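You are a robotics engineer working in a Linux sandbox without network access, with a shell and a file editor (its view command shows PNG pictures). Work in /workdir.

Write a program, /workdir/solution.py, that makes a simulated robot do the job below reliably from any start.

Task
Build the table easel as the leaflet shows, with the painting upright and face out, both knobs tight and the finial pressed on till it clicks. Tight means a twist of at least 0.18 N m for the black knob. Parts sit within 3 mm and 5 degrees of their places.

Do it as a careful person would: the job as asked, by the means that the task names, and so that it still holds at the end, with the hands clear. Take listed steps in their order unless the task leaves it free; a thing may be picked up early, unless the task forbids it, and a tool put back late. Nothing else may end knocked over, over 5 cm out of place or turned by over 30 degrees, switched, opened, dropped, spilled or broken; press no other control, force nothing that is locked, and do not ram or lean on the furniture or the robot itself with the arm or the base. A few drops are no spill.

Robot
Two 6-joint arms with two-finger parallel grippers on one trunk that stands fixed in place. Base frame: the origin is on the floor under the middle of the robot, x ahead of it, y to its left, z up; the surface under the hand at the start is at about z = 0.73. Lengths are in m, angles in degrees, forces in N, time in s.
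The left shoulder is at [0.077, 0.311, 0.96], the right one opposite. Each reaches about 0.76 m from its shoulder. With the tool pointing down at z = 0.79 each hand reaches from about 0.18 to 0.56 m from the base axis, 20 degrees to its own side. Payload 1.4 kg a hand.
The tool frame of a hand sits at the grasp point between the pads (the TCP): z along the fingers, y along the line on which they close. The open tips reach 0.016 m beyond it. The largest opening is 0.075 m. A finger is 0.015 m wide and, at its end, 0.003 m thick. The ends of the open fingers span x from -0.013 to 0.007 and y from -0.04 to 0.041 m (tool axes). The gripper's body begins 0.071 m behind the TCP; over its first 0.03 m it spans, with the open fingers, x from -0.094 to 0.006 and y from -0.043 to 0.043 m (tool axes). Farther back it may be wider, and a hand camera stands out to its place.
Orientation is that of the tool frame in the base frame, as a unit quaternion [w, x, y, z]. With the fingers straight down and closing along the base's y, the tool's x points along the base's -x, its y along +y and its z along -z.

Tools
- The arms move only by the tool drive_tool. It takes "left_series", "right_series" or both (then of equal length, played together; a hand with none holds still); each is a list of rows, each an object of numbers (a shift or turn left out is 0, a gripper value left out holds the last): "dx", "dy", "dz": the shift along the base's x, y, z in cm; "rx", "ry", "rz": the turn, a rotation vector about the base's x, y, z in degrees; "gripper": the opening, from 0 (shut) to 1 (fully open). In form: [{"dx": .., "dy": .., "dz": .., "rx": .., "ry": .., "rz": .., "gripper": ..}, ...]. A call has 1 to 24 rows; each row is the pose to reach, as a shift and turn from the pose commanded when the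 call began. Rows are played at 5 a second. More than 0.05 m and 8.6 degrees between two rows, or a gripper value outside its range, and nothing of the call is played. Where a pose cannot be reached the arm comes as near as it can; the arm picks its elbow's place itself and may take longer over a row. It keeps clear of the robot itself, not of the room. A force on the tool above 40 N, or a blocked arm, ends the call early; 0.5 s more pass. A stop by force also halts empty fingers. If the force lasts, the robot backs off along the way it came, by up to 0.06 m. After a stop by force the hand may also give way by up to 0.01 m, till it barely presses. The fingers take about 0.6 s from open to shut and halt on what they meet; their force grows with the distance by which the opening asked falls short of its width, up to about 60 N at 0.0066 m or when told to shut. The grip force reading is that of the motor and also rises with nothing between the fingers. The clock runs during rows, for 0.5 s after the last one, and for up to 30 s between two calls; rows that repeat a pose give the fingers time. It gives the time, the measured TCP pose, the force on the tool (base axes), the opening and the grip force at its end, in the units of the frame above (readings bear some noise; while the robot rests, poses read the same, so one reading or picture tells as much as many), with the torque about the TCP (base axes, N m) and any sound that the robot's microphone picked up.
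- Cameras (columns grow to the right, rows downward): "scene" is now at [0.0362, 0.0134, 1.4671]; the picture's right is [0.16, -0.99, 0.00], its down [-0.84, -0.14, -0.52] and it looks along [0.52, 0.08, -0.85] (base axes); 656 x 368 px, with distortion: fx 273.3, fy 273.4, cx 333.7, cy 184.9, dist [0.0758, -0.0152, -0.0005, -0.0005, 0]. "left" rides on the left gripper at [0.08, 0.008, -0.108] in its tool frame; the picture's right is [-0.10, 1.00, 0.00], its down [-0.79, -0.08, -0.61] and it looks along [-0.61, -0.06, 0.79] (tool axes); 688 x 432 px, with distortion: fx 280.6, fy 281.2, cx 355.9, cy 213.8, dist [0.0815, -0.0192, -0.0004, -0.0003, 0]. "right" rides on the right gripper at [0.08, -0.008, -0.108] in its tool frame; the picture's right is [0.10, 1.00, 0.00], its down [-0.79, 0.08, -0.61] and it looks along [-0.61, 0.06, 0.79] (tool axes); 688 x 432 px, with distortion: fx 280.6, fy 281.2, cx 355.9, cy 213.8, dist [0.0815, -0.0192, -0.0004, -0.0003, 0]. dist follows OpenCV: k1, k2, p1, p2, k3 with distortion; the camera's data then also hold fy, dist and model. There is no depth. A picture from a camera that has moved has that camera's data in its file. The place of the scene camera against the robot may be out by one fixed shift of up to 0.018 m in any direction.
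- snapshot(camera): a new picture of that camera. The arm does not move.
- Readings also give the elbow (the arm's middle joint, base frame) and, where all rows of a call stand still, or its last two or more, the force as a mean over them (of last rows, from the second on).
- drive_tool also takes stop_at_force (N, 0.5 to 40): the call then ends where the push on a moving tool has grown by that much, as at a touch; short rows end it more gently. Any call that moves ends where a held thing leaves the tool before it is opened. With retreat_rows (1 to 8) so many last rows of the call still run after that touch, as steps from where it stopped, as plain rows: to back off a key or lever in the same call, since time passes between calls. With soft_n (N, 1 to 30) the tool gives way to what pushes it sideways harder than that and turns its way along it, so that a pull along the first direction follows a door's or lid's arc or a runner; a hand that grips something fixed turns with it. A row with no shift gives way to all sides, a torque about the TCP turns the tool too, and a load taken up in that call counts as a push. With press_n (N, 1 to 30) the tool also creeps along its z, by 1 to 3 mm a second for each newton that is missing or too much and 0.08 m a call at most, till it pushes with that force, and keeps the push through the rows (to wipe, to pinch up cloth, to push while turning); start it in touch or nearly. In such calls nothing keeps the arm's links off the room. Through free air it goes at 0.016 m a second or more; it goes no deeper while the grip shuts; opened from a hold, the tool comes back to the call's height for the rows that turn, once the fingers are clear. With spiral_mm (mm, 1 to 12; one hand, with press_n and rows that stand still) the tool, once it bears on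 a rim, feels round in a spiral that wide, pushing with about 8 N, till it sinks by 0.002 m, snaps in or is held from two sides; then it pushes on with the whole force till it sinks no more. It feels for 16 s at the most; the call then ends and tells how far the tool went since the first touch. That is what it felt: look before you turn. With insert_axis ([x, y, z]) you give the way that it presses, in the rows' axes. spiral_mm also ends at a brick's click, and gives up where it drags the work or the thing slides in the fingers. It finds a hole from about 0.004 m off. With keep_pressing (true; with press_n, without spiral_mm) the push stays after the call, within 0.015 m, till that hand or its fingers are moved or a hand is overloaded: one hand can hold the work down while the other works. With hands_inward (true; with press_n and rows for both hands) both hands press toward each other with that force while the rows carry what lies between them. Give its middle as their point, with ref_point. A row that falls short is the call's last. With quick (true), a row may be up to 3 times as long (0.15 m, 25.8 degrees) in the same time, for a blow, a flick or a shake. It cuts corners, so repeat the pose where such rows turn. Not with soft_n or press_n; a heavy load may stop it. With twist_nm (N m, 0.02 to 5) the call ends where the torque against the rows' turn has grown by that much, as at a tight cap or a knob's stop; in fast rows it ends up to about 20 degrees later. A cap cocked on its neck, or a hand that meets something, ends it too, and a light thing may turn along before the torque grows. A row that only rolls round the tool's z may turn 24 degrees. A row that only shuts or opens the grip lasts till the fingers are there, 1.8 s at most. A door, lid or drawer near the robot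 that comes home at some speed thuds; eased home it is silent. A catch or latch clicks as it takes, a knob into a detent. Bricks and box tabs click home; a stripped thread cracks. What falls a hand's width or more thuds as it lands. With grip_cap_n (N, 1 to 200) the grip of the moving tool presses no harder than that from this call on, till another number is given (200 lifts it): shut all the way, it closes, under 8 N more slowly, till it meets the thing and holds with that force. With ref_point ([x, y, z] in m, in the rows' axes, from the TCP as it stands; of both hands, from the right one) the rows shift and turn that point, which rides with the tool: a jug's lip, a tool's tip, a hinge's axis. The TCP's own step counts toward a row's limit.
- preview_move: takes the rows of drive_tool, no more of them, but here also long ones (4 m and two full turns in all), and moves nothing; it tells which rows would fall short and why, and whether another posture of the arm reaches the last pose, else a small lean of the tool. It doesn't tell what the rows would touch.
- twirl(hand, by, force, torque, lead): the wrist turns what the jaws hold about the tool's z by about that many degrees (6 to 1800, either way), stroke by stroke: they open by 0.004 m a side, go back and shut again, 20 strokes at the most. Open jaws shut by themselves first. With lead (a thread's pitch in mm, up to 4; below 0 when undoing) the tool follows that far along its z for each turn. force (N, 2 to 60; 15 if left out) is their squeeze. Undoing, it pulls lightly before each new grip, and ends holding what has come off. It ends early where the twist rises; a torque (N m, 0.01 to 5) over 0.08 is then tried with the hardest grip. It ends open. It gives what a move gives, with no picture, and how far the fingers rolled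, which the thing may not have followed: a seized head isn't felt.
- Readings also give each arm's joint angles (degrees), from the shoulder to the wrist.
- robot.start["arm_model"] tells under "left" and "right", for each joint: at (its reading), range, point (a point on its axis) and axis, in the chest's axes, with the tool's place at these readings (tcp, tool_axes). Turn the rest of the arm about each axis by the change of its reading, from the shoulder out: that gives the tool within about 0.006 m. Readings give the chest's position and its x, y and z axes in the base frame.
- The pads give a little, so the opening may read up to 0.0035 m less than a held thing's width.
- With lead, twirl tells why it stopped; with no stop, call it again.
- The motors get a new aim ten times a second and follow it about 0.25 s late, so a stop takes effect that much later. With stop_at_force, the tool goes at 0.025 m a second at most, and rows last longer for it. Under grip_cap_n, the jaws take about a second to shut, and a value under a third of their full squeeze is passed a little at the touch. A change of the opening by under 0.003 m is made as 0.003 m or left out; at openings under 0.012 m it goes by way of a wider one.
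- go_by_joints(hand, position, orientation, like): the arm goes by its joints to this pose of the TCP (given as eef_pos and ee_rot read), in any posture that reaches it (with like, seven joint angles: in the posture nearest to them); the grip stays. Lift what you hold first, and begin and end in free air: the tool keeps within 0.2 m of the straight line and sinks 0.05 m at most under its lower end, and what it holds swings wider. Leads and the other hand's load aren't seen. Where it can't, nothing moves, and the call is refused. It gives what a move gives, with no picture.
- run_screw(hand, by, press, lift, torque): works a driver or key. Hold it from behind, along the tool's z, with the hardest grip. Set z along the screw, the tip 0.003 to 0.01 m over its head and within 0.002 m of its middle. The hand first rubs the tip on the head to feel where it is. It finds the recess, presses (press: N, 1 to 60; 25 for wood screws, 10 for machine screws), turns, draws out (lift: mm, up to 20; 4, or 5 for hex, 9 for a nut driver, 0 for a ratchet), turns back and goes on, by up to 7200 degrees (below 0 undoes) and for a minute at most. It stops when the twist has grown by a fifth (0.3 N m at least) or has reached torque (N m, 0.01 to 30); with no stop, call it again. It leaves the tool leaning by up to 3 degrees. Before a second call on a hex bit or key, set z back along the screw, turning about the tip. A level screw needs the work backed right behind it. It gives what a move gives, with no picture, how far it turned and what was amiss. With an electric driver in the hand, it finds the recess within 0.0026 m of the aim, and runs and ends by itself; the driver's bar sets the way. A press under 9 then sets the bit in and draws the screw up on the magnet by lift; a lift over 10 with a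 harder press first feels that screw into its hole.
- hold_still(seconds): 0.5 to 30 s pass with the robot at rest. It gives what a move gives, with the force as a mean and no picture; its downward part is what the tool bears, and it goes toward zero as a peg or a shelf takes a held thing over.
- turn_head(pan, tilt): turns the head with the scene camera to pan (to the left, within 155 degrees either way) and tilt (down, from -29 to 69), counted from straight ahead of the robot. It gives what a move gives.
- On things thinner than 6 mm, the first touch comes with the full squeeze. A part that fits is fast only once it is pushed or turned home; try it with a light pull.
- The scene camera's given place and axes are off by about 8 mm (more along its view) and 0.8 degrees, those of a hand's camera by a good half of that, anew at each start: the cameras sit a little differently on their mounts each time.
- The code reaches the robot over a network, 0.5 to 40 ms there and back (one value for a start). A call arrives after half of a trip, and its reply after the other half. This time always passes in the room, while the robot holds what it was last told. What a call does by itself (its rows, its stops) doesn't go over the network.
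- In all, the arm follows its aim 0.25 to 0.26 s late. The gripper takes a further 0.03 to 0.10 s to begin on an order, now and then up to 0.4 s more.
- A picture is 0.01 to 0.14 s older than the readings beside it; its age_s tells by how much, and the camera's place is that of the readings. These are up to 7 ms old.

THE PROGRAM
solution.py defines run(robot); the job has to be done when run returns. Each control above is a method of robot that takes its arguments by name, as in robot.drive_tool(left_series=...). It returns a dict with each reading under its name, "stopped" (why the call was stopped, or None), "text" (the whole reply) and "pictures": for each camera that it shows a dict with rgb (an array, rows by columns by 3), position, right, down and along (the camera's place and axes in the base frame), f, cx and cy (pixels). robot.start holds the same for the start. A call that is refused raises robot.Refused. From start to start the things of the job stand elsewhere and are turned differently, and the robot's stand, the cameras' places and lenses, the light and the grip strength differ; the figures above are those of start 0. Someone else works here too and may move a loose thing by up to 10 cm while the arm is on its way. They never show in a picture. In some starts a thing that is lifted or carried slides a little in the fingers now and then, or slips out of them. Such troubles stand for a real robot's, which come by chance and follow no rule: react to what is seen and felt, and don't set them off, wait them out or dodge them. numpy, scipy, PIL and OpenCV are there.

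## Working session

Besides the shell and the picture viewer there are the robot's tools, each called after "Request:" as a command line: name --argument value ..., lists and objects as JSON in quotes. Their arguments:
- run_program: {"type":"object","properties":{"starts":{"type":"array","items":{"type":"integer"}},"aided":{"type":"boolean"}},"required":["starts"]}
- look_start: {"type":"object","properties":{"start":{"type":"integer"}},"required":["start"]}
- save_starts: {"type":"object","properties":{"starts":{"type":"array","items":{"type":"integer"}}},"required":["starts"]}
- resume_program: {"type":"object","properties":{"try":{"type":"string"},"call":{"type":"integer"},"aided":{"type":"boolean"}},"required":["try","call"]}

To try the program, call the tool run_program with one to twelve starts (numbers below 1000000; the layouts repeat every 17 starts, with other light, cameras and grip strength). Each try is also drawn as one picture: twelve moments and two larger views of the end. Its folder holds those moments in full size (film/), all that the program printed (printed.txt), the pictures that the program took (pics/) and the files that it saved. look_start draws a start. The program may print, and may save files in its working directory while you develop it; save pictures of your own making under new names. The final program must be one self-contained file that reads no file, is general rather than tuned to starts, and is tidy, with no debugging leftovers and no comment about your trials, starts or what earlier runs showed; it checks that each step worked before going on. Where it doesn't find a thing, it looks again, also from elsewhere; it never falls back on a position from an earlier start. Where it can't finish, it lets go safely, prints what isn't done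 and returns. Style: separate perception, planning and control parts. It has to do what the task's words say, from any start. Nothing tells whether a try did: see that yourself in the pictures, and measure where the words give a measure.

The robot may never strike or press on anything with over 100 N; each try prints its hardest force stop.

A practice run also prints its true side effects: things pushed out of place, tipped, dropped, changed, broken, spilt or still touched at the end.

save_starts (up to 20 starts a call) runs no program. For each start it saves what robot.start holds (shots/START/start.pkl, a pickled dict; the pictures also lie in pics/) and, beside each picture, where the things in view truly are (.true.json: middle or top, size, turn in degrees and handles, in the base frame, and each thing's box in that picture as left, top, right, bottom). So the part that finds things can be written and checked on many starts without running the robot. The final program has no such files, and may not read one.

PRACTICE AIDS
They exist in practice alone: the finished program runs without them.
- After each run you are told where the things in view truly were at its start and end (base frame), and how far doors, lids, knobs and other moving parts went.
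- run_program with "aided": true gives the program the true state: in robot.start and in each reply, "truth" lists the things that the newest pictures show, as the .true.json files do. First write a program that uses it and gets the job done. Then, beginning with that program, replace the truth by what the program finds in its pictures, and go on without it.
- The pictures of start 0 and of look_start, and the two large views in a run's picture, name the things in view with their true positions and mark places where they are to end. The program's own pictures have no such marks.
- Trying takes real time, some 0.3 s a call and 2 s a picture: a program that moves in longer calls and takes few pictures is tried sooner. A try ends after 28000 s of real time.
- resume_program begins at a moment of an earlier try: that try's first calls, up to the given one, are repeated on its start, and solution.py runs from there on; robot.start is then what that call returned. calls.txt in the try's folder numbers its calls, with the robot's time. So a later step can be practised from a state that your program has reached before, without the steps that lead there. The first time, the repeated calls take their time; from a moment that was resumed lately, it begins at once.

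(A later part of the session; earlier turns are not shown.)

```bash
cd /workdir/dev; cat src/j_routes.py
```

```text
# ======================================================================
# Planning, part 3: which hand takes a part how, and whether it has to change hands
# ======================================================================

BACK_OFF = 40 * MM
STAND_OFF = 22 * MM
TAKING_SLACK = 12 * MM
LEAVING_SLACK = 7 * MM
SCOOP_OPENING = 32 * MM
DEAD_END, TIGHT_FIT = 18.0, 10.0
SHOVES, RUN_UP, SHOVE_LAG = (35 * MM, 130 * MM), 12 * MM, 8 * MM
FINGERTIP, TIP_CORNER = shift(z=15 * MM), np.array([6, 2.75, 16.2]) * MM


@dataclass(eq=False)
class Berth:
    """Where a part is taken or put: its pose (or several), the shift that brings it clear, extra costs, and the force it takes.

    If the part may pivot between the pads by some angles, the hand had better have room for that.
    """
    pose: np.ndarray
    clear: np.ndarray
    slack: float
    weigh: object = None
    force: float = 0.0
    pivots: tuple = ()
    grasps: dict = None

    @property
    def stations(self):
        """The tool's way: (motion in the room, motion in its own axes, slack of the fingers). The first three are its ends."""
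        count = math.ceil(np.linalg.norm(self.clear) / 0.03)
        return ([(np.eye(4), shift(z=-back), self.slack) for back in (0, BACK_OFF)]
                + [(shift(*self.clear * k / count), np.eye(4), 0.0) for k in range(count, -1, -1)]
                + [(np.eye(4), shift(z=-BACK_OFF / 2), self.slack)])


@dataclass(eq=False)
class Route:
    """The grasp to begin with, and the part's next pose: its goal, a meeting with the other hand, or the table.

    For a shove or a scoop, the poses are those through which the tool goes.
    """
    cost: float
    hand: Hand
    grasp: Grasps
    then: str
    pose: np.ndarray
    next_grasp: Grasps = None


def resting(T, kind, slack=TAKING_SLACK):
    """The berth of a part that lies somewhere. No finger goes under it."""
    return Berth(T, Z * (0.045 if kind.name == "painting" else 0.03), slack,
                 lambda tools, cost: np.where(np.abs(tools[..., 2, 1]) < 0.5, cost, np.inf))


def shoved(thing, point, way):
    """The poses through which a part goes, roughly, when a point of it is pushed along the table."""
    poses = [thing.pose]
    for k in range(4):
        here = point + k * way / 4
        arm = (here - apply(poses[-1], thing.shape.middle)) * (1, 1, 0)
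        angle = np.cross(arm, way / 4)[2] / (arm @ arm + thing.shape.radius ** 2 / 4)
        poses.append(shift(*here + way / 4) @ turn_z(angle) @ shift(*-here) @ poses[-1])
    return np.array(poses)


def stroke_lengths(cost):
    """For each spin of a round part, how many further ones, clockwise, are workable too."""
    workable, length = np.isfinite(cost), np.zeros(cost.shape, int)
    for k in range(1, 14):
        workable = workable & np.isfinite(np.roll(cost, k, axis=-2))
        length += workable
    return length


def goal_of(step, easel):
    """The berth at which a step's part is let go."""
    out = easel[:3, :3] @ step.out

    def weigh(tools, cost):
        slant = 1 - np.abs(tools[..., :3, :3] @ unit(TOOL_OFFSET) @ out)
        if step.kind.name == "knob":
            length = stroke_lengths(cost)
            return np.where(length >= 4, cost + 10 / np.maximum(length, 1) + slant, np.inf)
        return cost + 3 * slant if step.kind.name in ("peg", "finial") else cost

    return Berth(easel @ step.lifted(0), out * (step.travel + STAND_OFF), LEAVING_SLACK, weigh,
                 25.0 * (step.kind.name == "finial"), (-7 * DEG, 7 * DEG) * (step.kind.name == "peg"))


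def room_cost(room):
    return 0.9 * np.exp(-room / (12 * DEG))


def gap_cost(gap):
    return 1.2 * np.exp(-gap / (2.5 * MM))


def cheapest(routes):
    return min((route for route in routes if route), key=lambda route: route.cost, default=None)


class RoutePlanner(MotionPlanner):
    def __init__(self, world):
        super().__init__(world)
        self.failures = []

    def dislike(self, hand, tools):
        """An extra cost for poses of the tool near those at which the hand has failed."""
        cost = np.zeros(len(tools))
        for failed in (tool for who, tool in self.failures if who is hand):
            apart = (tools - failed)[:, :3] / (0.5, 0.5, 0.5, 15 * MM)
            cost += 4 * np.exp(-np.sum(apart ** 2, (1, 2)))
        return np.minimum(cost, 7.5)

    def rate(self, hand, kind, grasps, berth, space, tight=np.inf):
        """The cost of working at the berth, per pose of it, look-alike pose and grasp. With no margin, add `tight`."""
        tools = berth.pose[..., None, None, :, :] @ kind.alike()[:, None] @ grasps.tool
        flat, width = tools.reshape(-1, 4, 4), np.broadcast_to(grasps.width, tools.shape[:-2]).ravel()
        stations = berth.stations
        room, gap = np.full((2, len(flat)), np.inf)
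        live = np.arange(len(flat))
        for before, after, _ in stations[:3]:
            postures = hand.rough_joints(before @ flat[live] @ after)
            room[live] = np.minimum(room[live], joint_room(postures))
            if berth.force:
                aims = postures + torques_for(hand.name, postures, berth.pose[:3, 3], -berth.force * unit(berth.clear)) / STIFFNESS
                room[live] = np.minimum(room[live], joint_room(aims) + 3 * DEG)
            live = live[room[live] > (0.5 if tight < np.inf else 4) * DEG]
        for every, (before, after, slack) in itertools.product((7, 1), stations):
            for across in np.unique(width[live]):
                some = live[width[live] == across]
                frames = hand.frames_for(before @ flat[some] @ after)
                balls = hand_balls(min(across + slack, FULL_OPENING))[::-every]
                gap[some] = np.minimum(gap[some], space.clearance(arm_balls(frames, balls), 0.012))
            live = live[gap[live] > (-1.5 if tight < np.inf else 1.0) * MM]
        cost = np.full(len(flat), np.inf)
        cost[live] = room_cost(room[live]) + gap_cost(gap[live]) + self.dislike(hand, flat[live])
        for angle in berth.pivots:
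            pivoted = place_balls(flat[live] @ turn_y(angle), hand_balls(width.max()))
            cost[live] += np.clip(1 - space.clearance(pivoted, 3 * MM) / (3 * MM), 0, 3)
        cost = np.where((room > 4 * DEG) & (gap > MM), cost, cost + tight).reshape(tools.shape[:-2])
        return berth.weigh(tools, cost) if berth.weigh else cost

    def takers(self, thing, space):
        """For each hand, the grasps by which it can take the part where it lies, or the one it has."""
        if thing.holder:
            grasp = Grasps(inverse(thing.local)[None], np.array([thing.width]), np.zeros(1))
            return {hand: grasp.pick(slice(int(hand is thing.holder))) for hand in self.world.hands.values()}
        grasps, alike, found = grasps_of(thing.kind), thing.kind.alike(), {}
        for hand in self.world.hands.values():
            cost = self.rate(hand, thing.kind, grasps, resting(thing.pose, thing.kind), space)
            if np.isfinite(cost).sum() < 40:
                narrow = resting(thing.pose, thing.kind, LEAVING_SLACK)
                cost = np.minimum(cost, 1.5 + self.rate(hand, thing.kind, grasps, narrow, space))
            found[hand] = Grasps(alike[cost.argmin(0)] @ grasps.tool, grasps.width, None).costing(grasps.cost + cost.min(0))
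        return found

    def opening_round(self, hand, thing, tool, width):
        """How wide to open the fingers for a grasp: less where there is little room."""
        balls = arm_balls(hand.frames_for(thing.pose @ tool), hand_balls(width + TAKING_SLACK))
        return width + (LEAVING_SLACK if self.space(without=thing).clearance(balls) < 0.3 * MM else TAKING_SLACK)

    def finishers(self, kind, goal, space):
        """For each hand, the grasps by which it can put the part at the goal."""
        if goal.grasps is None:
            grasps = grasps_of(kind)
            goal.grasps = {hand: grasps.costing(grasps.cost + self.rate(hand, kind, grasps, goal, space, TIGHT_FIT).min(0))
                           for hand in self.world.hands.values()}
        return goal.grasps

    def direct(self, hand, kind, grasps, goal, space, tight):
        if not len(grasps):
            return None
        cost = self.rate(hand, kind, grasps, goal, space, tight) + grasps.cost
        like, best = np.unravel_index(cost.argmin(), cost.shape)
        if np.isfinite(cost.min()):
            return Route(cost.min(), hand, grasps.pick([best]), "goal", goal.pose @ kind.alike()[like])

    @functools.cache
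    def meeting_postures(self, hand):
        """Postures that put a hand where the other one can come, too."""
        postures = self.random.uniform(JOINT_LOW, JOINT_HIGH, (400000, 6))
        postures = postures[(joint_room(postures) > 14 * DEG) & (np.abs(postures[:, 0] - 25 * DEG) < 65 * DEG)]
        x, y, z = tool_at(hand.name, postures)[:, :3, 3].T
        return postures[(np.abs(x - 0.4) < 0.16) & (np.abs(y) < 0.25) & (np.abs(z - 1.0) < 0.17)][:2500]

    def by_other_hand(self, giver, kind, gives, takes, space):
        """The best way to pass the part from one hand to the other."""
        taker, drawn_back = self.world.other(giver), shift(z=-BACK_OFF)
        if not len(gives) or not len(takes):
            return None
        postures = self.meeting_postures(giver)
        postures = postures[space.clearance(arm_balls(giver.frames_at(postures), hand_balls(0.05)[::-3]), 0.05) > 2.5 * LEEWAY]
        tools = giver.frames_at(postures)[:, 6]
        own_room = np.minimum(joint_room(postures), joint_room(giver.rough_joints(tools @ drawn_back)))
        gives, takes = gives.variety(24), takes.variety(60).moved(kind.alike(30 * DEG))
        options = []
        for a, (give, width, cost) in enumerate(zip(gives.tool, gives.width, gives.cost)):
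            hand = Space(hand_shapes(give, width + LEAVING_SLACK))
            gap = np.array([hand.clearance(place_balls(takes.tool, hand_balls(across + TAKING_SLACK)), 0.02, table=False)
                            for across in (takes.width.min(), takes.width.max())]).min(0)
            fitting = takes.costing(np.where(gap > 4 * MM, takes.cost + np.exp(-gap / (8 * MM)), np.inf)).variety(10)
            for b, take in enumerate(fitting.tool):
                second = tools @ inverse(give) @ take
                room = np.minimum(own_room, joint_room(taker.rough_joints(second)))
                live = np.flatnonzero(room > 7 * DEG)
                room = np.minimum(room[live], joint_room(taker.rough_joints(second[live] @ drawn_back)))
                live, room = live[room > 7 * DEG], room[room > 7 * DEG]
                total = cost + fitting.cost[b] + room_cost(room) + 2 * (tools[live, 2, 3] - 0.85) + self.dislike(taker, second[live])
                options += [(total[k], a, fitting.pick([b]), live[k]) for k in np.argsort(total)[:4]]
        for cost, a, take, k in sorted(options, key=lambda option: option[0])[:120]:
            part = tools[k] @ inverse(gives.tool[a])
            frames = taker.frames_for(part @ take.tool @ np.array([np.eye(4), drawn_back]))
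            first = arm_shapes(giver.frames_at(postures[k]), gives.width[a])
            balls = arm_balls(frames, hand_balls(FULL_OPENING))
            if (min(space.clearance(balls, 0.05).min(), space.clearance(place_balls(part, kind.balls), 0.05)) > 2 * LEEWAY
                    and Space(first[2:4]).clearance(arm_balls(frames, BODY_BALLS)).min() > 12 * MM
                    and Space(first[4:]).clearance(balls).min() > 6 * MM):
                return Route(cost + 2.0, giver, gives.pick([a]), "other hand", part, take)

    def passers(self, hand, kind, finishes, space):
        """The grasps from which a hand can pass the part on to some grasps of the other one."""
        grasps = grasps_of(kind).variety(70)
        routes = [self.by_other_hand(hand, kind, grasps.pick([k]), finishes, space) for k in range(len(grasps))]
        return grasps.costing(np.array([route.cost if route else np.inf for route in routes]))

    def free_spots(self, kind, space, count):
        """Poses in which the part could lie on the bare table."""
        spots = np.array([shift(x, y, TABLE_Z) @ turn_z(yaw) @ kind.rests[int(rest * kind.steady)] for x, y, yaw, rest in
                          self.random.uniform((0.22, -0.45, 0, 0), (0.52, 0.45, 2 * math.pi, 1), (12 * count, 4))])
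        return spots[space.clearance(place_balls(spots, kind.balls), table=False) > 0.02][:count]

    def by_table(self, kind, takers, finishers, space):
        """The best way to put the part down so that it can be taken anew, if possible by one of the finishers."""
        spots = self.free_spots(kind, space, 30 if kind.is_round else 150)
        if not len(spots):
            return None
        berth, onward, routes = resting(spots, kind), np.full(len(spots), DEAD_END), []
        for hand, grasps in finishers.items():
            if len(grasps):
                grasps = grasps.variety(20)
                onward = np.minimum(onward, (self.rate(hand, kind, grasps, berth, space) + grasps.cost).min((1, 2)))
        for hand, grasps in takers.items():
            if len(grasps):
                grasps = grasps.variety(20)
                cost = self.rate(hand, kind, grasps, berth, space) + grasps.cost + onward[:, None, None]
                spot, like, best = np.unravel_index(cost.argmin(), cost.shape)
                if np.isfinite(cost.min()):
                    routes.append(Route(cost.min() + 1.5, hand, grasps.pick([best]), "table", spots[spot] @ kind.alike()[like]))
        return cheapest(routes)

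    def anyhow(self, thing, space, count=4000):
        """A way to let go of a held part just over the bare table, however it is turned."""
        hand, spots = thing.holder, self.random.uniform((0.22, -0.45, TABLE_Z), (0.52, 0.45, TABLE_Z), (count, 3))
        tools = frame(0.6 * self.random.normal(size=(count, 3)) - Z, self.random.normal(size=(count, 3)), spots)
        balls = place_balls(tools, self.body(hand))
        tools[:, 2, 3] += TABLE_Z + 4 * MM - np.min(balls[..., 2] - balls[..., 3], 1)
        tools = tools[joint_room(hand.rough_joints(np.array([tools, shift(z=0.03) @ tools]))).min(0) > 7 * DEG]
        balls = arm_balls(hand.frames_for(tools), self.body(hand))
        poses = tools[(space.clearance(balls, table=False) > LEEWAY) & (space.clearance(balls) > 3 * MM)] @ thing.local
        return cheapest(Route(2 * DEAD_END + apply(T, thing.shape.middle)[2], hand, None, "table", T) for T in poses)

    def scoops(self, hand, thing, T, space, count):
        """Routes by which the lower finger can slide under an edge of the painting, if it lies at T, and raise that edge."""
        if thing.kind.name != "painting" or abs(T[2, 1]) < 0.5:
            return []
        up, half = np.sign(T[2, 1]) * Y, np.ptp(thing.shape.corners, axis=0) / 2
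        inward = self.random.choice(np.array([X, -X, Z, -Z]), count)
        along = np.cross(up, inward) * self.random.choice((-1, 1), (count, 1))
        aside, tilt, depth = self.random.uniform((-0.7, 0, 6.5 * MM), (0.7, 34 * DEG, 16 * MM), (count, 3)).T[..., None]
        rim, ahead = thing.shape.middle + (aside * along - inward) * half, inward * np.cos(tilt) - up * np.sin(tilt)
        over_pad = (up * np.cos(tilt) + inward * np.sin(tilt)) * SCOOP_OPENING / 2
        tools = np.repeat(T @ frame(ahead, along, rim - up * half + over_pad + (depth - TIP_CORNER[2]) * ahead)[:, None], 5, 1)
        level = unit(inward @ T[:3, :3].T * (1, 1, 0))
        start = -(depth + RUN_UP) * level
        rise = 2 * np.abs(inward) @ half[:, None] * (inward - ahead) @ T[:3, :3].T + SHOVE_LAG * level
        tools[..., :3, 3] += np.stack([start + 0.03 * Z, start, SHOVE_LAG / 2 * level, rise, rise + resting(T, thing.kind).clear], 1)
        room = joint_room(hand.rough_joints(tools)).min(1)
        live = np.flatnonzero((room > 4 * DEG) & (np.abs(np.arcsin(-tools[:, 0, 2, 2]) - 31 * DEG) < 7 * DEG))
        balls = hand_balls(SCOOP_OPENING)
        tip_gap, gap = (space.clearance(arm_balls(hand.frames_for(tools[live]), some)).min(1)
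                        for some in (balls, balls[balls[:, 2] < -MM]))
        awkwardness = (np.abs(aside) + 2 * tilt + 15 * MM / depth)[live, 0]
        cost = room_cost(room[live]) + gap_cost(gap) + awkwardness + self.dislike(hand, tools[live, 2])
        grasps = Grasps(frame(inward, along, rim + (depth - TIP_CORNER[2]) * inward), np.full(count, 2 * half[1]), np.zeros(count))
        return [Route(cost[k], hand, grasps.pick(live[[k]]), "scoop", tools[live[k], :4])
                for k in np.flatnonzero((tip_gap > 0) & (gap > 2 * MM))]

    def pushes(self, hand, thing, space, by_hook, count=24000):
        """Pairs of the tool's poses between which the shut fingertips can push at a side of the part, or drag it by a hole."""
        outward = unit((thing.middle - hand.shoulder.pose[:3, 3]) * (1, 1, 0))
        aside = self.random.normal(size=(2, count, 3)) * (1, 1, 0)
        if by_hook:
            points = self.random.choice(apply(thing.pose, np.multiply(thing.kind.hooks, MM)), count)
            ways = unit(0.7 * aside[0] - outward)
        else:
            points, normals = apply(thing.pose, thing.shape.skin), thing.shape.skin_normal @ thing.pose[:3, :3].T
            highest = min(points[:, 2].max() - 4 * MM, points[:, 2].min() + 18 * MM)
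            spot = self.random.choice(np.flatnonzero((np.abs(normals[:, 2]) < 0.5) & (points[:, 2] < highest)), count)
            ways = -unit(normals[spot] * (1, 1, 0))
            points = points[spot] - RUN_UP * ways
        slant = self.random.uniform(0, 1.6, (count, 1)) * outward + 0.35 * aside[1]
        tools = frame(slant - Z, self.random.normal(size=(count, 3)), points) @ inverse(FINGERTIP)
        own, live = Space([(thing.shape, shift(z=-13 * MM * by_hook) @ thing.pose)]), np.arange(count)
        live = live[joint_room(hand.rough_joints(tools)) > 4 * DEG][:2500]
        for height in (0.0, 0.03):
            live = live[own.clearance(place_balls(shift(z=height) @ tools[live], hand_balls(0.0)), 0.01) > 2.5 * MM][:600]
        lengths = self.random.uniform(SHOVES[0], SHOVES[1] if by_hook else 1.5 * SHOVES[0], (len(live), 1))
        tools = np.repeat(tools[live, None], 9, 1)
        tools[..., :3, 3] += np.linspace(0, (lengths + SHOVE_LAG) * ways[live], 9, axis=1)
        tools = np.concatenate([shift(z=0.03) @ tools[:, [0, -1]], tools], 1)
        tools = tools[joint_room(hand.rough_joints(tools)).min(1) > 4 * DEG]
        return tools[space.clearance(arm_balls(hand.frames_for(tools), hand_balls(0.0)), 0.01).min(1) > 2.5 * MM][:, [2, -1]]

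    def promise_of(self, hand, thing, poses, space):
        """How much a shove through some poses would help a hand to take a part; None if it would not, or if it is blocked.

        The fallen painting may push small parts aside, but has to stay on a board, for it cannot be scooped off the bare table.
        """
        is_painting, end, shoulder = thing.kind.name == "painting", apply(poses[-1], thing.shape.middle), hand.shoulder.pose[:3, 3]
        if is_painting:
            space = Space([(each.shape, each.pose) for each in self.world.things if each.root.kind.lies_flat], space.clutter)
        gaps = space.clearance(place_balls(shift(z=4 * MM) @ poses, thing.kind.balls), table=False)
        if gaps.min() < min(gaps[0], 0) - 1.5 * MM:
            return None
        if is_painting:
            is_borne = space.clearance(np.array([[*end[:2], TABLE_Z + 3 * MM, 0]]), table=False) < -2 * MM
            choices, nearer = is_borne and len(self.scoops(hand, thing, poses[-1], space, 4000)), -np.linalg.norm(end - thing.middle)
        else:
            choices = np.isfinite(self.rate(hand, thing.kind, sample_of(thing.kind), resting(poses[-1], thing.kind), space)).sum()
            nearer = np.linalg.norm(thing.middle - shoulder) - np.linalg.norm(end - shoulder)
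        return 10 * nearer + math.log(1 + choices) if choices > 2 or nearer > 10 * MM else None

    def by_shove(self, thing, space):
        """The best way to push or drag a part that no hand can take toward a place where one can."""
        routes = []
        for hand, by_hook in itertools.product(self.world.hands.values(), {False, bool(thing.kind.hooks)}):
            pushes = self.pushes(hand, thing, space, by_hook)
            tips, costs = (pushes @ FINGERTIP)[..., :3, 3], self.dislike(hand, pushes[:, 0]) + 2 * pushes[:, 0, 2, 2]
            for k in distinct(tips.reshape(-1, 6), -costs, 15 * MM, 50):
                way = tips[k, 1] - tips[k, 0]
                outcome = shoved(thing, tips[k, 0] + RUN_UP * unit(way), way - SHOVE_LAG * unit(way))
                promise = self.promise_of(hand, thing, outcome, space)
                if promise is not None:
                    routes.append(Route(DEAD_END + costs[k] - promise, hand, None, "shove", pushes[k]))
        return cheapest(routes)

    def last_resort(self, thing, space):
        if thing.holder:
            return self.anyhow(thing, space)
        scoops = [route for hand in self.world.hands.values() for route in self.scoops(hand, thing, thing.pose, space, 12000)]
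        return cheapest(scoops) or self.by_shove(thing, space)

    def indirect(self, kind, takers, onward, space):
        """The best way from some grasps to some others, both given for each hand."""
        return cheapest([self.by_table(kind, takers, onward, space)] + [
            self.by_other_hand(hand, kind, grasps, onward[self.world.other(hand)], space)
            for hand, grasps in takers.items() if kind.passable])

    def route(self, thing, goal):
        """The best way to get the part from where it is to the goal, or None."""
        kind, space = thing.kind, self.space(without=thing)
        takers = self.takers(thing, space)
        if not any(map(len, takers.values())):
            return self.last_resort(thing, space)
        best = cheapest(self.direct(hand, kind, grasps, goal, space, 0 if thing.holder else TIGHT_FIT)
                        for hand, grasps in takers.items())
        if best is None or best.cost > (8.5 if thing.holder else 4.5):
            finishers = self.finishers(kind, goal, space)
            best = cheapest([best, self.indirect(kind, takers, finishers, space)])
            if kind.passable and (best is None or best.cost > TIGHT_FIT + 2):
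                passers = {hand: self.passers(hand, kind, finishers[self.world.other(hand)], space) for hand in takers}
                best = cheapest([best, self.indirect(kind, takers, passers, space)])
        return best or self.last_resort(thing, space)

    def best_finisher(self, thing):
        """The hand that can best work on a part that sits in the easel, the tool's pose in the part's axes, and the width."""
        goal, space = goal_of(thing.place, self.world.one("base").pose @ EASEL), self.space(without=thing)
        goal.clear = thing.pose[:3, 3] - goal.pose[:3, 3]
        grasps, routes = grasps_of(thing.kind), []
        for hand in self.world.hands.values():
            as_it_sits = self.rate(hand, thing.kind, grasps, Berth(thing.pose, -goal.clear, LEAVING_SLACK), space).min(0)
            routes.append(self.direct(hand, thing.kind, grasps.pick(np.isfinite(as_it_sits)), goal, space, np.inf))
        best = cheapest(routes)
        if best is None:
            raise OutOfReach(thing)
        return best.hand, inverse(goal.pose) @ best.pose @ best.grasp.tool[0], best.grasp.width[0]

    def best_nudge(self, thing, way, count=6000):
        """The hand whose shut fingertips can best push a part by a shift in its own axes, and the tool's pose there at the touch."""
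        toward, end = unit(way), min(np.multiply(thing.kind.ends, MM), key=way.dot)
        tools = frame(toward + unit(self.random.normal(size=(count, 3))), self.random.normal(size=(count, 3)))
        ahead = toward @ tools[:, :3, :3]
        inner = (TIP_CORNER - 1.5 * MM) * np.tanh(ahead / (0.15, 0.15, 0.001))
        leading = inner + ahead * np.sum(np.abs(ahead) * TIP_CORNER - ahead * inner, 1, keepdims=True)
        tools[:, :3, 3] = end - transform_each(tools, leading)
        own_gap = Space([(thing.shape, shift(*3 * MM * toward))]).clearance(place_balls(tools, hand_balls(0.0)), table=False)
        tools, space, routes = tools[own_gap > 2 * MM], self.space(without=thing), []
        stations = np.stack([thing.pose @ shift(*offset) @ tools for offset in (-RUN_UP * toward, way / 2, way + 2 * MM * toward)], 1)
        stations = np.concatenate([stations[:, :1] @ shift(z=-BACK_OFF * t) for t in (1, 0.5)] + [stations], 1)
        for hand in self.world.hands.values():
            room = joint_room(hand.rough_joints(stations)).min(1)
            live = np.flatnonzero(room > 4 * DEG)[:600]
            gap = space.clearance(arm_balls(hand.frames_for(stations[live]), hand_balls(0.0)), 0.015).min(1)
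            head_on = tools[live, :3, 2] @ toward
            cost = room_cost(room[live]) + gap_cost(gap / 2) - 0.5 * head_on + self.dislike(hand, thing.pose @ tools[live])
            routes += [Route(cost[k], hand, None, "nudge", tools[live[k]]) for k in np.flatnonzero(gap > 1.5 * MM)]
        if not routes:
            raise OutOfReach(thing)
        return cheapest(routes).hand, cheapest(routes).pose

    def easiest(self, things, goal):
        """That one of some like parts which is the easiest to get to the goal, and its route."""
        routes = {thing: self.route(thing, goal) for thing in things}
        best = cheapest(routes.values())
        if best is None:
            raise Missing(things[0], "seems to be out of reach")
        return next(thing for thing in things if routes[thing] is best), best
```

```bash
cd /workdir/dev; cat src/h_space.py src/c2_robot.py; ls ../runs | tail -12
```

```text
# ======================================================================
# Planning, part 1: obstacles and grasps
# ======================================================================

class Space:
    """The obstacles of one moment, from (shape, pose) pairs and maybe the clutter."""

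    def __init__(self, placed, clutter=None):
        self.solids, self.clutter = [], clutter
        for shape, T in placed:
            for solid in shape.solids:
                corners, normals = apply(T, solid.corners), solid.planes[:, :3] @ T[:3, :3].T
                self.solids.append((corners.min(0), corners.max(0), normals.T.astype(np.float32),
                                    (solid.planes[:, 3] - normals @ T[:3, 3]).astype(np.float32)))

    def clearance(self, balls, enough=0.03, table=True, clutter=True):
        """For each set of balls (... x m x 4), about how far it is from any obstacle, up to `enough`."""
        flat = balls.reshape(-1, 4).astype(np.float32)
        x, y, z, r = np.ascontiguousarray(flat.T)
        gap = np.minimum(z - r - TABLE_Z, enough) if table else np.full(len(r), enough)
        if clutter and self.clutter:
            gap = np.minimum(gap, self.clutter.gaps(x, y, z) - r)
        reach = r + enough
        lows, highs = (x - reach, y - reach, z - reach), (x + reach, y + reach, z + reach)
        least, most = np.array([a.min(initial=9) for a in lows]), np.array([a.max(initial=-9) for a in highs])
        for low, high, normals, offsets in self.solids:
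            if np.any(least > high) or np.any(most < low):
                continue
            near = np.flatnonzero((lows[2] < high[2]) & (lows[1] < high[1]) & (highs[1] > low[1]))
            near = near[(lows[0][near] < high[0]) & (highs[0][near] > low[0]) & (highs[2][near] > low[2])]
            gap[near] = np.minimum(gap[near], (flat[near, :3] @ normals + offsets).max(1, initial=-9) - r[near])
        return gap.reshape(balls.shape[:-1]).min(-1)


@dataclass(eq=False)
class Grasps:
    """Parallel arrays: the tool's pose in the part's axes, the width gripped, and a cost."""
    tool: np.ndarray
    width: np.ndarray
    cost: np.ndarray

    def __len__(self):
        return len(self.cost)

    def pick(self, which):
        return Grasps(self.tool[which], self.width[which], self.cost[which])

    def costing(self, cost):
        """Those with a finite cost, cheapest first."""
        return Grasps(self.tool, self.width, cost).pick(np.argsort(cost)[:np.isfinite(cost).sum()])

    @property
    def traits(self):
        return np.c_[self.tool[:, :3, 3] / 0.03, self.tool[:, :3, 2] / 0.35, self.tool[:, :3, 1] / 0.5]

    def variety(self, count):
        """Some of the cheapest ones, no two of them much alike."""
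        return self.pick(np.array(distinct(self.traits, -self.cost, 1.0, count), int))

    def moved(self, motions):
        """Each of them after each of the motions."""
        tools = (motions[None] @ self.tool[:, None]).reshape(-1, 4, 4)
        return Grasps(tools, np.repeat(self.width, len(motions)), np.repeat(self.cost, len(motions)))


# Where on the pad a grip's middle may lie (x and z in mm), and at what cost.
PAD_SPOTS = ((-5, 2, 0.0), (-3, 7, 0.25), (-1, 10.5, 0.7), (0, 13, 1.1), (3, 12.8, 1.3))


@functools.cache
def grasps_of(kind):
    """All the ways in which a hand can hold that kind of part."""
    tools, widths, costs = [], [], []
    own = Space([(kind.shape, np.eye(4))])
    for middle, axis, width, cost in kind.grips:
        start = frame(axis, X if abs(axis[2]) > 0.9 else Z, np.multiply(middle, MM))
        for flip, (x, z, pad_cost) in itertools.product((1,) if kind.is_round and axis[2] == 0 else (1, -1), PAD_SPOTS):
            around = np.array([start @ turn_z(a) @ turn_x(flip * 90 * DEG) @ turn_y(90 * DEG) @ at_mm(-x, 0, -z)
                               for a in np.arange(0, 360, 7.5) * DEG])
            when_open, when_shut = (own.clearance(place_balls(around, hand_balls((width + slack) * MM)), table=False)
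                                    for slack in (8, 1))
            fits = (when_open > 2 * MM) & (when_shut > -0.5 * MM)
            tools += list(around[fits])
            widths += [width * MM] * fits.sum()
            costs += [cost + pad_cost] * fits.sum()
    return Grasps(np.array(tools), np.array(widths), np.array(costs))


@functools.cache
def sample_of(kind):
    return grasps_of(kind).variety(300)


# ======================================================================
# The robot's body: kinematics (for one posture or an array of them) and shapes
# ======================================================================

SIDE = {"left": 1.0, "right": -1.0}
HANDS = tuple(SIDE)
OTHER = {"left": "right", "right": "left"}
JOINT_LOW = np.array([-148, -88, 2, -88, 2, -118]) * DEG
JOINT_HIGH = np.array([173, 118, 175, 88, 178, 118]) * DEG
STIFFNESS = np.array([80, 80, 80, 10, 10, 10.0])
TOOL_OFFSET = np.array([0.044, 0, 0.1663])
FULL_OPENING = 0.075
CAMERA_MOUNT = {
    hand: frame((-0.6093, -0.06 * s, 0.7907), (-0.0972 * s, 0.9952, 0), (0.0797, 0.0082 * s, -0.107))
    for hand, s in SIDE.items()}
SHOULDER = {hand: shift(0.06, 0.3 * s, 0.96) for hand, s in SIDE.items()}


def joint_axes(hand):
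    s = SIDE[hand]
    return np.array([-s * Z, Y, Y, Y, -s * X, -s * Z])


def link_frames(hand, q):
    """The poses of the six links and of the tool: ... x 7 x 4 x 4."""
    q = np.asarray(q, float) - (0, 0, 0, 0, math.pi / 2, 0)
    origins = (SHOULDER[hand][:3, 3], (0.02, 0, 0), (0, 0, 0.264), (-0.06, 0, 0.245), (0, 0, 0.074), (0, 0, 0))
    frames, T = [], np.eye(4)
    for j, (origin, axis) in enumerate(zip(origins, joint_axes(hand))):
        K = np.zeros((4, 4))
        K[:3, :3] = skew(axis)
        angle = q[..., j, None, None]
        T = T @ (pose(None, origin) + np.sin(angle) * K + (1 - np.cos(angle)) * (K @ K))
        frames.append(T)
    return np.stack(frames + [T @ pose(None, TOOL_OFFSET)], -3)


def tool_at(hand, q):
    return link_frames(hand, q)[..., 6, :, :]


def joints_for(hand, T):
    """The joint angles that put the tool at T; NaN where it is out of reach."""
    s, R = SIDE[hand], T[..., :3, :3]
    wrist = T[..., :3, 3] - R @ TOOL_OFFSET - SHOULDER[hand][:3, 3]
    swing = np.arctan2(wrist[..., 1], wrist[..., 0])
    cos, sin = np.cos(swing)[..., None], np.sin(swing)[..., None]
    ahead, aside = cos * R[..., 0, :] + sin * R[..., 1, :], cos * R[..., 1, :] - sin * R[..., 0, :]
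    pitch = (np.arctan2(ahead[..., 2], R[..., 2, 2]) + math.pi / 3) % (2 * math.pi) - math.pi / 3
    r = np.hypot(wrist[..., 0], wrist[..., 1]) - 0.02 - 0.074 * np.sin(pitch)
    z = wrist[..., 2] - 0.074 * np.cos(pitch)
    upper, lower = 0.264, math.hypot(0.06, 0.245)
    c = (r * r + z * z - upper ** 2 - lower ** 2) / (2 * upper * lower)
    bend = np.arccos(np.where(np.abs(c) <= 1, c, np.nan))
    shoulder = np.arctan2(r, z) - np.arctan2(lower * np.sin(bend), upper + lower * c)
    elbow = bend + math.atan2(0.06, 0.245)
    return np.stack([-s * swing, shoulder, elbow, pitch - shoulder - elbow,
                     math.pi / 2 + s * np.arcsin(np.clip(aside[..., 2], -1, 1)),
                     -s * np.arctan2(aside[..., 0], aside[..., 1])], -1)


def joint_room(q):
    """How far the nearest joint is from its limit, a stretched elbow or a folded wrist."""
    low = JOINT_LOW + np.array([0, 0, 26, 0, 8, 0]) * DEG
    high = JOINT_HIGH - np.array([0, 0, 12, 0, 8, 0]) * DEG
    return np.nan_to_num(np.minimum(q - low, high - q).min(-1), nan=-1.0)


def world_axes(hand, frames):
    return np.einsum("...jab,jb->...ja", frames[..., :6, :3, :3], joint_axes(hand))


def jacobian(hand, q):
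    """The tool's step, in its own axes, for a turn of each joint: 6 x 6."""
    frames = link_frames(hand, q)
    axes, R = world_axes(hand, frames), frames[6, :3, :3]
    return np.c_[np.cross(axes, frames[6, :3, 3] - frames[:6, :3, 3]) @ R, axes @ R].T


def torques_for(hand, q, point, force):
    """The torques with which the joints make the hand push at a point."""
    frames = link_frames(hand, q)
    return np.sum(world_axes(hand, frames) * np.cross(point - frames[..., :6, :3, 3], force), -1)


def gravity_torques(hand, q, load=0.0):
    """The torque that the weight of the arm and its load puts on each joint."""
    frames = link_frames(hand, q)
    axes, torques = world_axes(hand, frames), 0.0
    for link, middle, mass in ((1, (0, 0, 0.132), 1.5), (2, (-0.044, 0, 0.161), 1.46), (3, (0, 0, 0.074), 0.4),
                               (6, (-0.035, 0, -0.1), 0.65), (6, (0, 0, 0.01), load)):
        lever = (frames[..., link, :3, :] @ np.r_[middle, 1])[..., None, :] - frames[..., :6, :3, 3]
        torques = torques - 9.81 * mass * np.cross(axes, lever)[..., 2] * (np.arange(6) <= link)
    return torques


# A finger's cross-sections: z, the span in x, and the span in y from the pad outward (mm).
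FINGER = np.array([(-60.5, -80, 7.2, 2.95, 26.6), (-32.5, -49, 6.0, 2.16, 16.45),
                   (-10.5, -29.2, 5.9, 0.72, 7.36), (16.2, -6, 5.9, 0.0, 2.75)])


def make_finger(side):
    rings = [rectangle(x1 - x0, y1 - y0, z, (x0 + x1) / 2, side * (y0 + y1) / 2) for z, x0, x1, y0, y1 in FINGER]
    shape = Shape()
    for k in range(3):
        shape.body(rings[k:k + 2], ends=(0, int(k == 2)))
    x, _, z = (shape.start + shape.end).T / 2 / MM
    outward = (side * shape.face_a[:, 1] > 0.5) | (side * shape.face_b[:, 1] > 0.5)
    shape.trust[(z < -33) | ((x < -5) & (z < 10) & outward)] = 0
    return shape.block(104, 27, -75, -54, -44, side * 15, trust=0)


FINGER_SHAPES = {side: make_finger(side) for side in (1, -1)}
HAND_SHAPE = Shape().block(106, 90, -92, -63, -44).block(58, 58, -165, -92, -44).block(24, 30, -110, -92, -84)
CAMERA_SHAPE = Shape().block(104, 12, -126, -113, 32).block(34, 32, -132, -102, 86)
LINK_SHAPES = [(4, Shape().block(130, 66, -33, 33, -30)), (3, Shape().block(84, 70, -40, 50, -8)),
               (2, Shape().block(66, 66, 0, 245, -56)), (1, Shape().block(80, 90, -40, 305))]
# The robot takes its links for larger than they are when it keeps its arms apart.
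LINK_HULLS = [(4, Shape().block(142, 78, -39, 39, -30)), (3, Shape().block(100, 86, -48, 58, -8)),
              (2, Shape().block(94, 94, -14, 259, -56)), (1, Shape().block(108, 118, -40, 319))]


def finger_balls():
    """Balls (x, y, z, radius) that fill the finger on the +y side, with its pad at y = 0."""
    balls, z = [], 14.8
    while z > -58:
        x0, x1, y0, y1 = (np.interp(z, FINGER[:, 0], FINGER[:, k]) for k in range(1, 5))
        r = (y1 - y0) / 2
        for x in np.linspace(x0 + 1.2 * r, x1 - 0.9 * r, math.ceil((x1 - x0) / max(2 * r, 4.5))):
            balls.append((x, y0 + r, z, r))
        z -= max(1.5 * r, 4.0)
    balls += [(x, y, -61, 8) for x in (-89, -76, 0) for y in (9, 20)]
    return np.array(balls) * MM


FINGER_BALLS = finger_balls()
BETWEEN_FINGERS = FINGER_BALLS[FINGER_BALLS[:, 2] > -35 * MM][::4] * (1, 0, 1, 1)
# The balls of the hand's body and of the links are a little too large, to keep these well clear.
BODY_BALLS = MM * np.add((0, 0, 0, 3),
    [(x, y, -78, 14) for x in np.linspace(-84, -5, 5) for y in (-31, -10, 10, 31)]
    + [(-84, 0, -98, 14)] + [(-44, 0, z, 29) for z in (-105, -125, -145)]
    + [(x, 0, -119, 8) for x in (-5, 10, 25, 40, 55, 68)] + [(85, y, -115, 15) for y in (-6, 6)])
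LINK_BALLS = [(link, MM * np.add((0, 0, 0, 8), balls)) for link, balls in (
    (4, [(0, 0, 0, 38), (-40, 0, 0, 38), (-72, 0, 0, 38)]),
    (3, [(0, 0, 0, 46), (-35, 0, 36, 34)]),
    (2, [(-58, 0, z, 36) for z in (60, 105, 150, 195)]),
    (1, [(0, 0, z, 48) for z in (90, 150, 210)] + [(0, 0, 264, 62)]))]


def hand_balls(*openings):
    """Balls that fill the hand, with the fingers at each of the openings."""
    fingers = [(FINGER_BALLS + (0, opening / 2, 0, 0)) * (1, side, 1, 1) for opening in openings for side in (1, -1)]
    return np.concatenate(fingers + [BODY_BALLS])


def place_balls(T, balls):
    """Balls (m x 4) moved by one pose or many: ... x m x 4."""
    centres = balls[:, :3] @ np.swapaxes(T[..., :3, :3], -1, -2) + T[..., None, :3, 3]
    return np.concatenate([centres, np.broadcast_to(balls[:, 3:], centres.shape[:-1] + (1,))], -1)


def arm_balls(frames, in_hand):
    return np.concatenate([place_balls(frames[..., 6, :, :], in_hand)]
                          + [place_balls(frames[..., link, :, :], balls) for link, balls in LINK_BALLS], -2)


def hand_shapes(tool, opening):
    """The (shape, pose) pairs of a hand: its two fingers, its body and its camera."""
    fingers = [(FINGER_SHAPES[side], tool @ shift(y=side * opening / 2)) for side in (1, -1)]
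    return fingers + [(HAND_SHAPE, tool), (CAMERA_SHAPE, tool)]


def arm_shapes(frames, opening, links=LINK_HULLS):
    return hand_shapes(frames[6], opening) + [(shape, frames[link]) for link, shape in links]


MOUNT = Shape().block(400, 900, 700, 885, -40)
TRUNK = Shape().block(110, 110, 885, 1400).block(200, 200, 1380, 1560)
036_start82
037_start82
037_start83
038_start84
038_start85
038_start86
038_start87
039_start95
040_start88
040_start89
040_start90
040_start91
```

```bash
cd /workdir/dev; cat src/i_motion.py; cat cl4.py; cat mv.py
```

```text
# ======================================================================
# Planning, part 2: paths, and places from which to look
# ======================================================================

PARKED = np.array([-23, 0, 92, 78, 90, -20]) * DEG
RAISED = np.array([0, -20, 85, 55, 90, 0]) * DEG
JOINT_REACH = np.array([0.45, 0.5, 0.4, 0.28, 0.22, 0.13])
LEEWAY = 18 * MM
CLOSE_RANGE, FAR_RANGE = (0.13, 0.27), (0.22, 0.42)


class Setback(Exception):
    """Something did not go as planned; the message tells what."""


class Stopped(Setback):
    """The robot has ended a call early."""


class OutOfReach(Setback):
    def __init__(self, thing):
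        super().__init__(f"no hand can reach the {thing.place.name}")


class TurnedRound(Setback):
    def __init__(self, thing):
        super().__init__(f"the {thing.kind.name} is another way round than it seemed")


class Missing(Setback):
    def __init__(self, thing, what="is not where it was"):
        super().__init__(f"the {thing.kind.name} {what}")
        self.thing = thing


class Slipped(Missing):
    def __init__(self, thing):
        super().__init__(thing, "slipped out of the fingers")


def join_trees(ends, targets, advance):
    """Grows a tree of ways from each end toward the targets, till they meet; gives the whole way."""
    trees = [[[end]] for end in ends]

    def grow(tree, target):
        way = tree[np.linalg.norm(([way[-1] for way in tree] - target) * JOINT_REACH, axis=1).argmin()]
        tree.append(way + [advance(way[-1], target)])
        return tree[-1]

    for k, target in enumerate([ends[1], *targets]):
        first = grow(trees[k % 2], target)
        second = grow(trees[1 - k % 2], first[-1])
        if second[-1] is first[-1]:
            return (first + second[-2::-1])[::1 - 2 * (k % 2)]
    return None


def straightened(way, is_free):
    """Leaves out corners of a way, and draws the others in."""
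    way = list(way)
    for share in (0.5, 0.25, 0.25, 0.0):
        k = 1
        while k < len(way) - 1:
            if is_free(way[k - 1], way[k + 1]):
                del way[k]
                continue
            for pull in ((way[k - 1] + way[k + 1]) / 2, way[k - 1], way[k + 1]) if share else ():
                corner = way[k] + share * (pull - way[k])
                if is_free(way[k - 1], corner) and is_free(corner, way[k + 1]):
                    way[k] = corner
            k += 1
    return np.array(way)


class MotionPlanner:
    def __init__(self, world):
        self.world = world
        self.random = np.random.default_rng(0)

    def space(self, without=None, arm=None, more=()):
        """The room and all things at rest, maybe without one of them and with one arm and its load."""
        things = [thing for thing in self.world.things if thing.known and thing is not without and thing.holder in (None, arm)]
        placed = self.world.room + [(thing.shape, thing.pose) for thing in things] + list(more)
        return Space(placed + (arm_shapes(arm.frames, arm.opening) if arm else []), self.world.clutter)

    def body(self, hand):
        """The balls of a hand and of what it holds."""
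        held = self.world.held_by(hand)
        return np.concatenate([hand_balls(hand.opening)] + ([place_balls(held.local, held.kind.balls)] if held else []))

    def clearance(self, hand, q, space, table=True):
        return space.clearance(arm_balls(hand.frames_at(q), np.r_[self.body(hand), BETWEEN_FINGERS]), table=table)

    def detours(self, hand, start, goal, count):
        """Postures to go by: the two ends lifted and drawn back, and others between and around them."""
        normal = self.random.normal
        tools = tool_at(hand.name, np.array([start, goal]))[self.random.integers(2, size=count)]
        back = np.abs(normal(size=(count, 1))) * 0.06 * tools[:, :3, 2]
        aside = np.c_[normal(size=(count, 2)) * 0.04, np.abs(normal(size=count)) * 0.2]
        tools[:, :3, 3] += aside * self.random.random((count, 1)) - back
        between = start + self.random.random((count, 1)) * (goal - start)
        between += self.random.random((count, 1)) * (RAISED - between) * (0, 1, 1, 0.5, 0.5, 0) + normal(size=(count, 6)) * 18 * DEG
        postures = np.r_[joints_for(hand.name, tools), between]
        return self.random.permutation(postures[joint_room(postures) > 3 * DEG])

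    def path(self, hand, goal):
        """Postures between which the arm can go straight to the goal, clear of everything, or None."""
        if not np.all(np.isfinite(goal)):
            raise Setback(f"the {hand.name} arm cannot reach that far")
        space = self.space(arm=self.world.other(hand))
        ends = np.array([hand.q, goal])
        at_ends = self.clearance(hand, ends, space)

        def advance(a, b, leeway):
            """The farthest posture on the straight way from a to b that the arm gets to."""
            postures = np.linspace(a, b, 2 + int(np.abs(a - b) @ JOINT_REACH / 0.012))
            away = np.linalg.norm((postures[:, None] - ends) * JOINT_REACH, axis=2)
            needed = np.minimum((at_ends - 1.5 * MM + 5 * leeway * away).min(1), leeway)
            for k in range(0, len(postures), 14):
                blocked = self.clearance(hand, postures[k:k + 14], space) <= needed[k:k + 14]
                if blocked.any():
                    return postures[max(k + blocked.argmax() - 3, 0)]
            return b

        for count, leeway in ((40, 1.5 * LEEWAY), (150, LEEWAY), (200, 0.7 * LEEWAY), (300, 0.45 * LEEWAY)):
            way = join_trees(ends, self.detours(hand, *ends, count), functools.partial(advance, leeway=leeway))
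            if way is not None:
                return straightened(way, lambda a, b: advance(a, b, leeway) is b)[1:]
        return None

    def way_out(self, hand, length):
        """The pose to which an open hand best draws back from what it has let go."""
        tool, space = hand.pose, self.space(arm=self.world.other(hand))
        x, _, z = tool[:3, :3].T
        ways = unit([-z, -z + 0.5 * x, -z - 0.5 * x, -z + 0.6 * Z, -z + 2 * Z, Z])
        for share in (1, 0.7, 0.45):
            tools = np.array([[shift(*way * share * length * t) @ tool for t in (0.2, 0.4, 0.7, 1)] for way in ways])
            good = np.flatnonzero(joint_room(hand.rough_joints(tools)).min(1) > min(2 * DEG, joint_room(hand.q) - 0.7 * DEG))
            if len(good):
                gaps = space.clearance(arm_balls(hand.frames_for(tools[good]), self.body(hand)), 0.01)
                return tools[good[np.argmax(gaps.min(1) + 0.2 * gaps.mean(1) + 1.5 * MM * (good == 0))], -1]
        return tool

    def in_the_way(self, hand, tools):
        """Whether the other arm is too near to where this one would be with its tool at some poses."""
        other, frames = self.world.other(hand), hand.frames_for(np.array(tools))
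        balls = arm_balls(frames[np.isfinite(frames).all((1, 2, 3))], self.body(hand))
        return Space(arm_shapes(other.frames, other.opening)).clearance(balls, table=False).min(initial=1) < LEEWAY

    def outlooks(self, hand, focus, space, distances, count, shunned=()):
        """Free postures, unlike each other, in which the hand's camera has the focus in plain sight and is at no shunned place."""
        tries = 6000
        toward = unit(self.random.normal(size=(tries, 3)))
        toward[:, 2] = np.abs(toward[:, 2])
        distance = self.random.uniform(*distances, (tries, 1))
        aside = np.c_[self.random.uniform(-0.5, 0.5, tries), self.random.uniform(-0.5, -0.1, tries), np.ones(tries)]
        cameras = frame(-toward, self.random.normal(size=(tries, 3)), focus + toward * distance) @ inverse(frame(aside, X))
        postures = hand.rough_joints(cameras @ inverse(hand.camera.local))
        is_new = np.all(np.linalg.norm(cameras[:, None, :3, 3] - np.reshape(shunned, (-1, 3)), axis=2) > 0.07, axis=1)
        good = np.flatnonzero((joint_room(postures) > 5 * DEG) & is_new)[:900]
        sight = focus + toward[good, None] * np.linspace(0.045, distance[good, 0], 10, axis=1)[..., None]
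        good = good[space.clearance(np.concatenate([sight, np.zeros(sight.shape[:2] + (1,))], 2), clutter=False) > 3 * MM]
        good = good[self.clearance(hand, postures[good], space) > 1.4 * LEEWAY] if len(good) else good
        effort = distance[good, 0] + 0.05 * np.linalg.norm((postures[good] - hand.q) * JOINT_REACH, axis=1)
        return postures[good[distinct(toward[good], -effort, 0.3, count)]]

    def judge_view(self, hand, posture, judge):
        """What a judge makes of the view that a hand's camera would have in a posture, and a factor for the way there."""
        now, hand.q = hand.q, posture
        view = View(self.world, hand.lens, hand.camera)
        view.aim(spread(0.7, 0.15))
        verdict, hand.q = judge(view), now
        return verdict, 1 + 0.3 * np.linalg.norm((posture - now) * JOINT_REACH)

    def best_outlook(self, hand, nodes, foci, doubt, space, shunned):
        """The posture whose picture of the nodes would leave the least doubt(covariance), and that doubt."""
        def rated(posture):
            return posture, math.prod(self.judge_view(hand, posture, lambda view: doubt(view.promise(nodes))))

        is_shunned = any(np.linalg.norm(hand.camera.pose[:3, 3] - place) < 0.01 for place in shunned)
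        best = (hand.q, math.inf) if is_shunned else rated(hand.q)
        for focus, distances in itertools.product(foci, (CLOSE_RANGE, FAR_RANGE)):
            best = min([best, *map(rated, self.outlooks(hand, focus, space, distances, 14, shunned))], key=lambda pair: pair[1])
            if best[1] < 0.9 * MM:
                break
        return best

    def best_close_look(self, thing):
        """The hand and the new posture whose picture would best tell which way round a part lies, or None."""
        longest = np.diag(np.ptp(thing.shape.skin, axis=0))[np.ptp(thing.shape.skin, axis=0).argmax()]
        foci, best = apply(thing.pose, thing.shape.heart + np.outer((-0.45, 0, 0.45), longest)), (2.0, None)
        for hand, focus in itertools.product([hand for hand in self.world.hands.values() if hand is not thing.holder], foci):
            for posture in self.outlooks(hand, focus, self.space(arm=self.world.other(hand)), CLOSE_RANGE, 8):
                amount, effort = self.judge_view(hand, posture, lambda view: view.telling(thing))
                best = max(best, (amount / effort * (effort > 1.03), (hand, posture)), key=lambda pair: pair[0])
        return best[1]

    def sight(self, lens, camera, unseen, points):
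        """How well (0 to 1) a camera at that pose sees each point, and from which direction."""
        local = apply(inverse(camera), points)
        way, distance = unit(camera[:3, 3] - points), np.linalg.norm(local, axis=1)
        pixels = lens.project(local)
        seen = (local[:, 2] > 0.05) & lens.inside(pixels, 20) & ~unseen.take(lens.index_of(pixels))
        for thing in self.world.things:
            if thing.known and apply(thing.pose, thing.shape.corners)[:, 2].max() > TABLE_Z + 0.045:
                back = inverse(thing.pose)
                seen &= ~thing.shape.hides(apply(back, camera[:3, 3]), apply(back, points))
        return seen * np.clip(way[:, 2] / 0.8, 0, 1) * np.minimum(0.3 / distance, 1) ** 2, way

    def best_overview(self, hand, points, shots):
        """The posture whose picture adds the most to what the shots show of some points, and how much that is."""
        earlier = [self.sight(shot.picture, shot.pose, shot.unseen, points) for shot in shots]
        fingers = grown(hand.lens.silhouette(hand_shapes(inverse(hand.camera.local), hand.opening)[:3]), 12)

        def gain(posture):
            quality, way = self.sight(hand.lens, hand.frames_at(posture)[6] @ hand.camera.local, fingers, points)
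            for seen, before in earlier:
                quality = quality * (1 - seen * (0.5 + 0.5 * np.exp(-np.sum((way - before) ** 2, 1) / 0.4 ** 2)))
            return quality.sum() / (1 + 0.15 * np.linalg.norm((posture - hand.q) * JOINT_REACH))

        nearness = np.exp(-np.linalg.norm(points - hand.shoulder.pose[:3, 3], axis=1) / 0.15)
        need = np.prod([1 - 0.6 * seen for seen, _ in earlier], 0) * nearness
        space = self.space(arm=self.world.other(hand))
        postures = [posture for focus in self.random.choice(points, 4, p=need / need.sum())
                    for posture in self.outlooks(hand, focus, space, FAR_RANGE, 30)]
        return max(((posture, gain(posture)) for posture in postures), key=lambda pair: pair[1], default=(None, 0.0))
from lk import *
def shots_of(run,L,ns):
    out=[]
    for n in ns:
        v,_=view_of(run,L,n);w=v.world
        v.check([t for t in w.things if t.known and np.linalg.norm(t.middle-v.pose[:3,3])<0.4+t.shape.radius]);out.append(Shot(v,w.origin))
    return out
def show(H):
    im=cv2.applyColorMap(np.clip(H/0.16*255,0,255).astype(np.uint8),cv2.COLORMAP_JET)
    return cv2.resize(im,None,fx=6,fy=6,interpolation=cv2.INTER_NEAREST)
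def outline(im,t,T,c):
    for s in t.shape.solids:
        p=apply(T,s.corners);cv2.polylines(im,[cv2.convexHull(np.c_[(p[:,1]+0.9)/0.008*6,p[:,0]/0.008*6].astype(np.int32))],True,c,1)
ims=[]
for run,n0,r in [('033_start59',266,(276,390)),('033_start63',283,(284,295))]:
    L=looks(run);v,(t,*_)=view_of(run,L,n0);w=v.world;v.check([t])
    later=Clutter.seen_in(shots_of(run,L,[n for n in L if r[0]<=n<=r[1] and not L[n][3]]),[x for x in w.things if x is not t],w.clutter)
    P=SitePlanner(w);st=next(s for s in STEPS if s.kind is t.kind);goal=goal_of(st,w.one('base').pose@EASEL);im=show(later.heights)
    for x in w.things: outline(im,x,x.pose,(255,255,255))
    for k in range(5):
        t0=time.time();r_=P.route(t,goal);print(run,t.middle.round(3),round(heading(t.pose)/DEG),len(P.takers(t,P.space(without=t))[w.hands['left']]),r_ and (round(r_.cost,1),r_.then),'%.0fs'%(time.time()-t0))
        if not r_ or r_.then!='shove': break
        a,b=(r_.pose@FINGERTIP)[:,:3,3];print('   ',a.round(3),b.round(3),r_.pose[0,:3,2])
        t.local=shoved(t,a+RUN_UP*unit(b-a),b-a-SHOVE_LAG*unit(b-a))[-1];w.clutter=later;outline(im,t,t.pose,(255,0,255))
    ims.append(np.ascontiguousarray(im[::-1,::-1][:600,:700]))
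cv2.imwrite('/tmp/cl.png',np.hstack(ims))
from tools import *
import sys
tr=pickle.load(open(f'/workdir/runs/{sys.argv[1]}/trace.pkl','rb'));a,b=float(sys.argv[2]),float(sys.argv[3])
for t in tr:
    if t[0]=='move' and a<=t[7]['clock']<=b:
        _,h,start,post,aims,q,free,rep=t
        print(rep['clock'],h,'from',tool_at(h,start)[:3,3].round(3),'to',tool_at(h,post[-1])[:3,3].round(3),'miss',six(step_between(tool_at(h,post[-1]),tool_at(h,q))),'F',rep[h+'_wrist_force'])
        print('    goal',(post[-1]/DEG).round(1),'aim',(aims[-1]/DEG).round(1),'got',(q/DEG).round(1), rep['stopped'], re.findall('out of reach.*',rep['text']))
```

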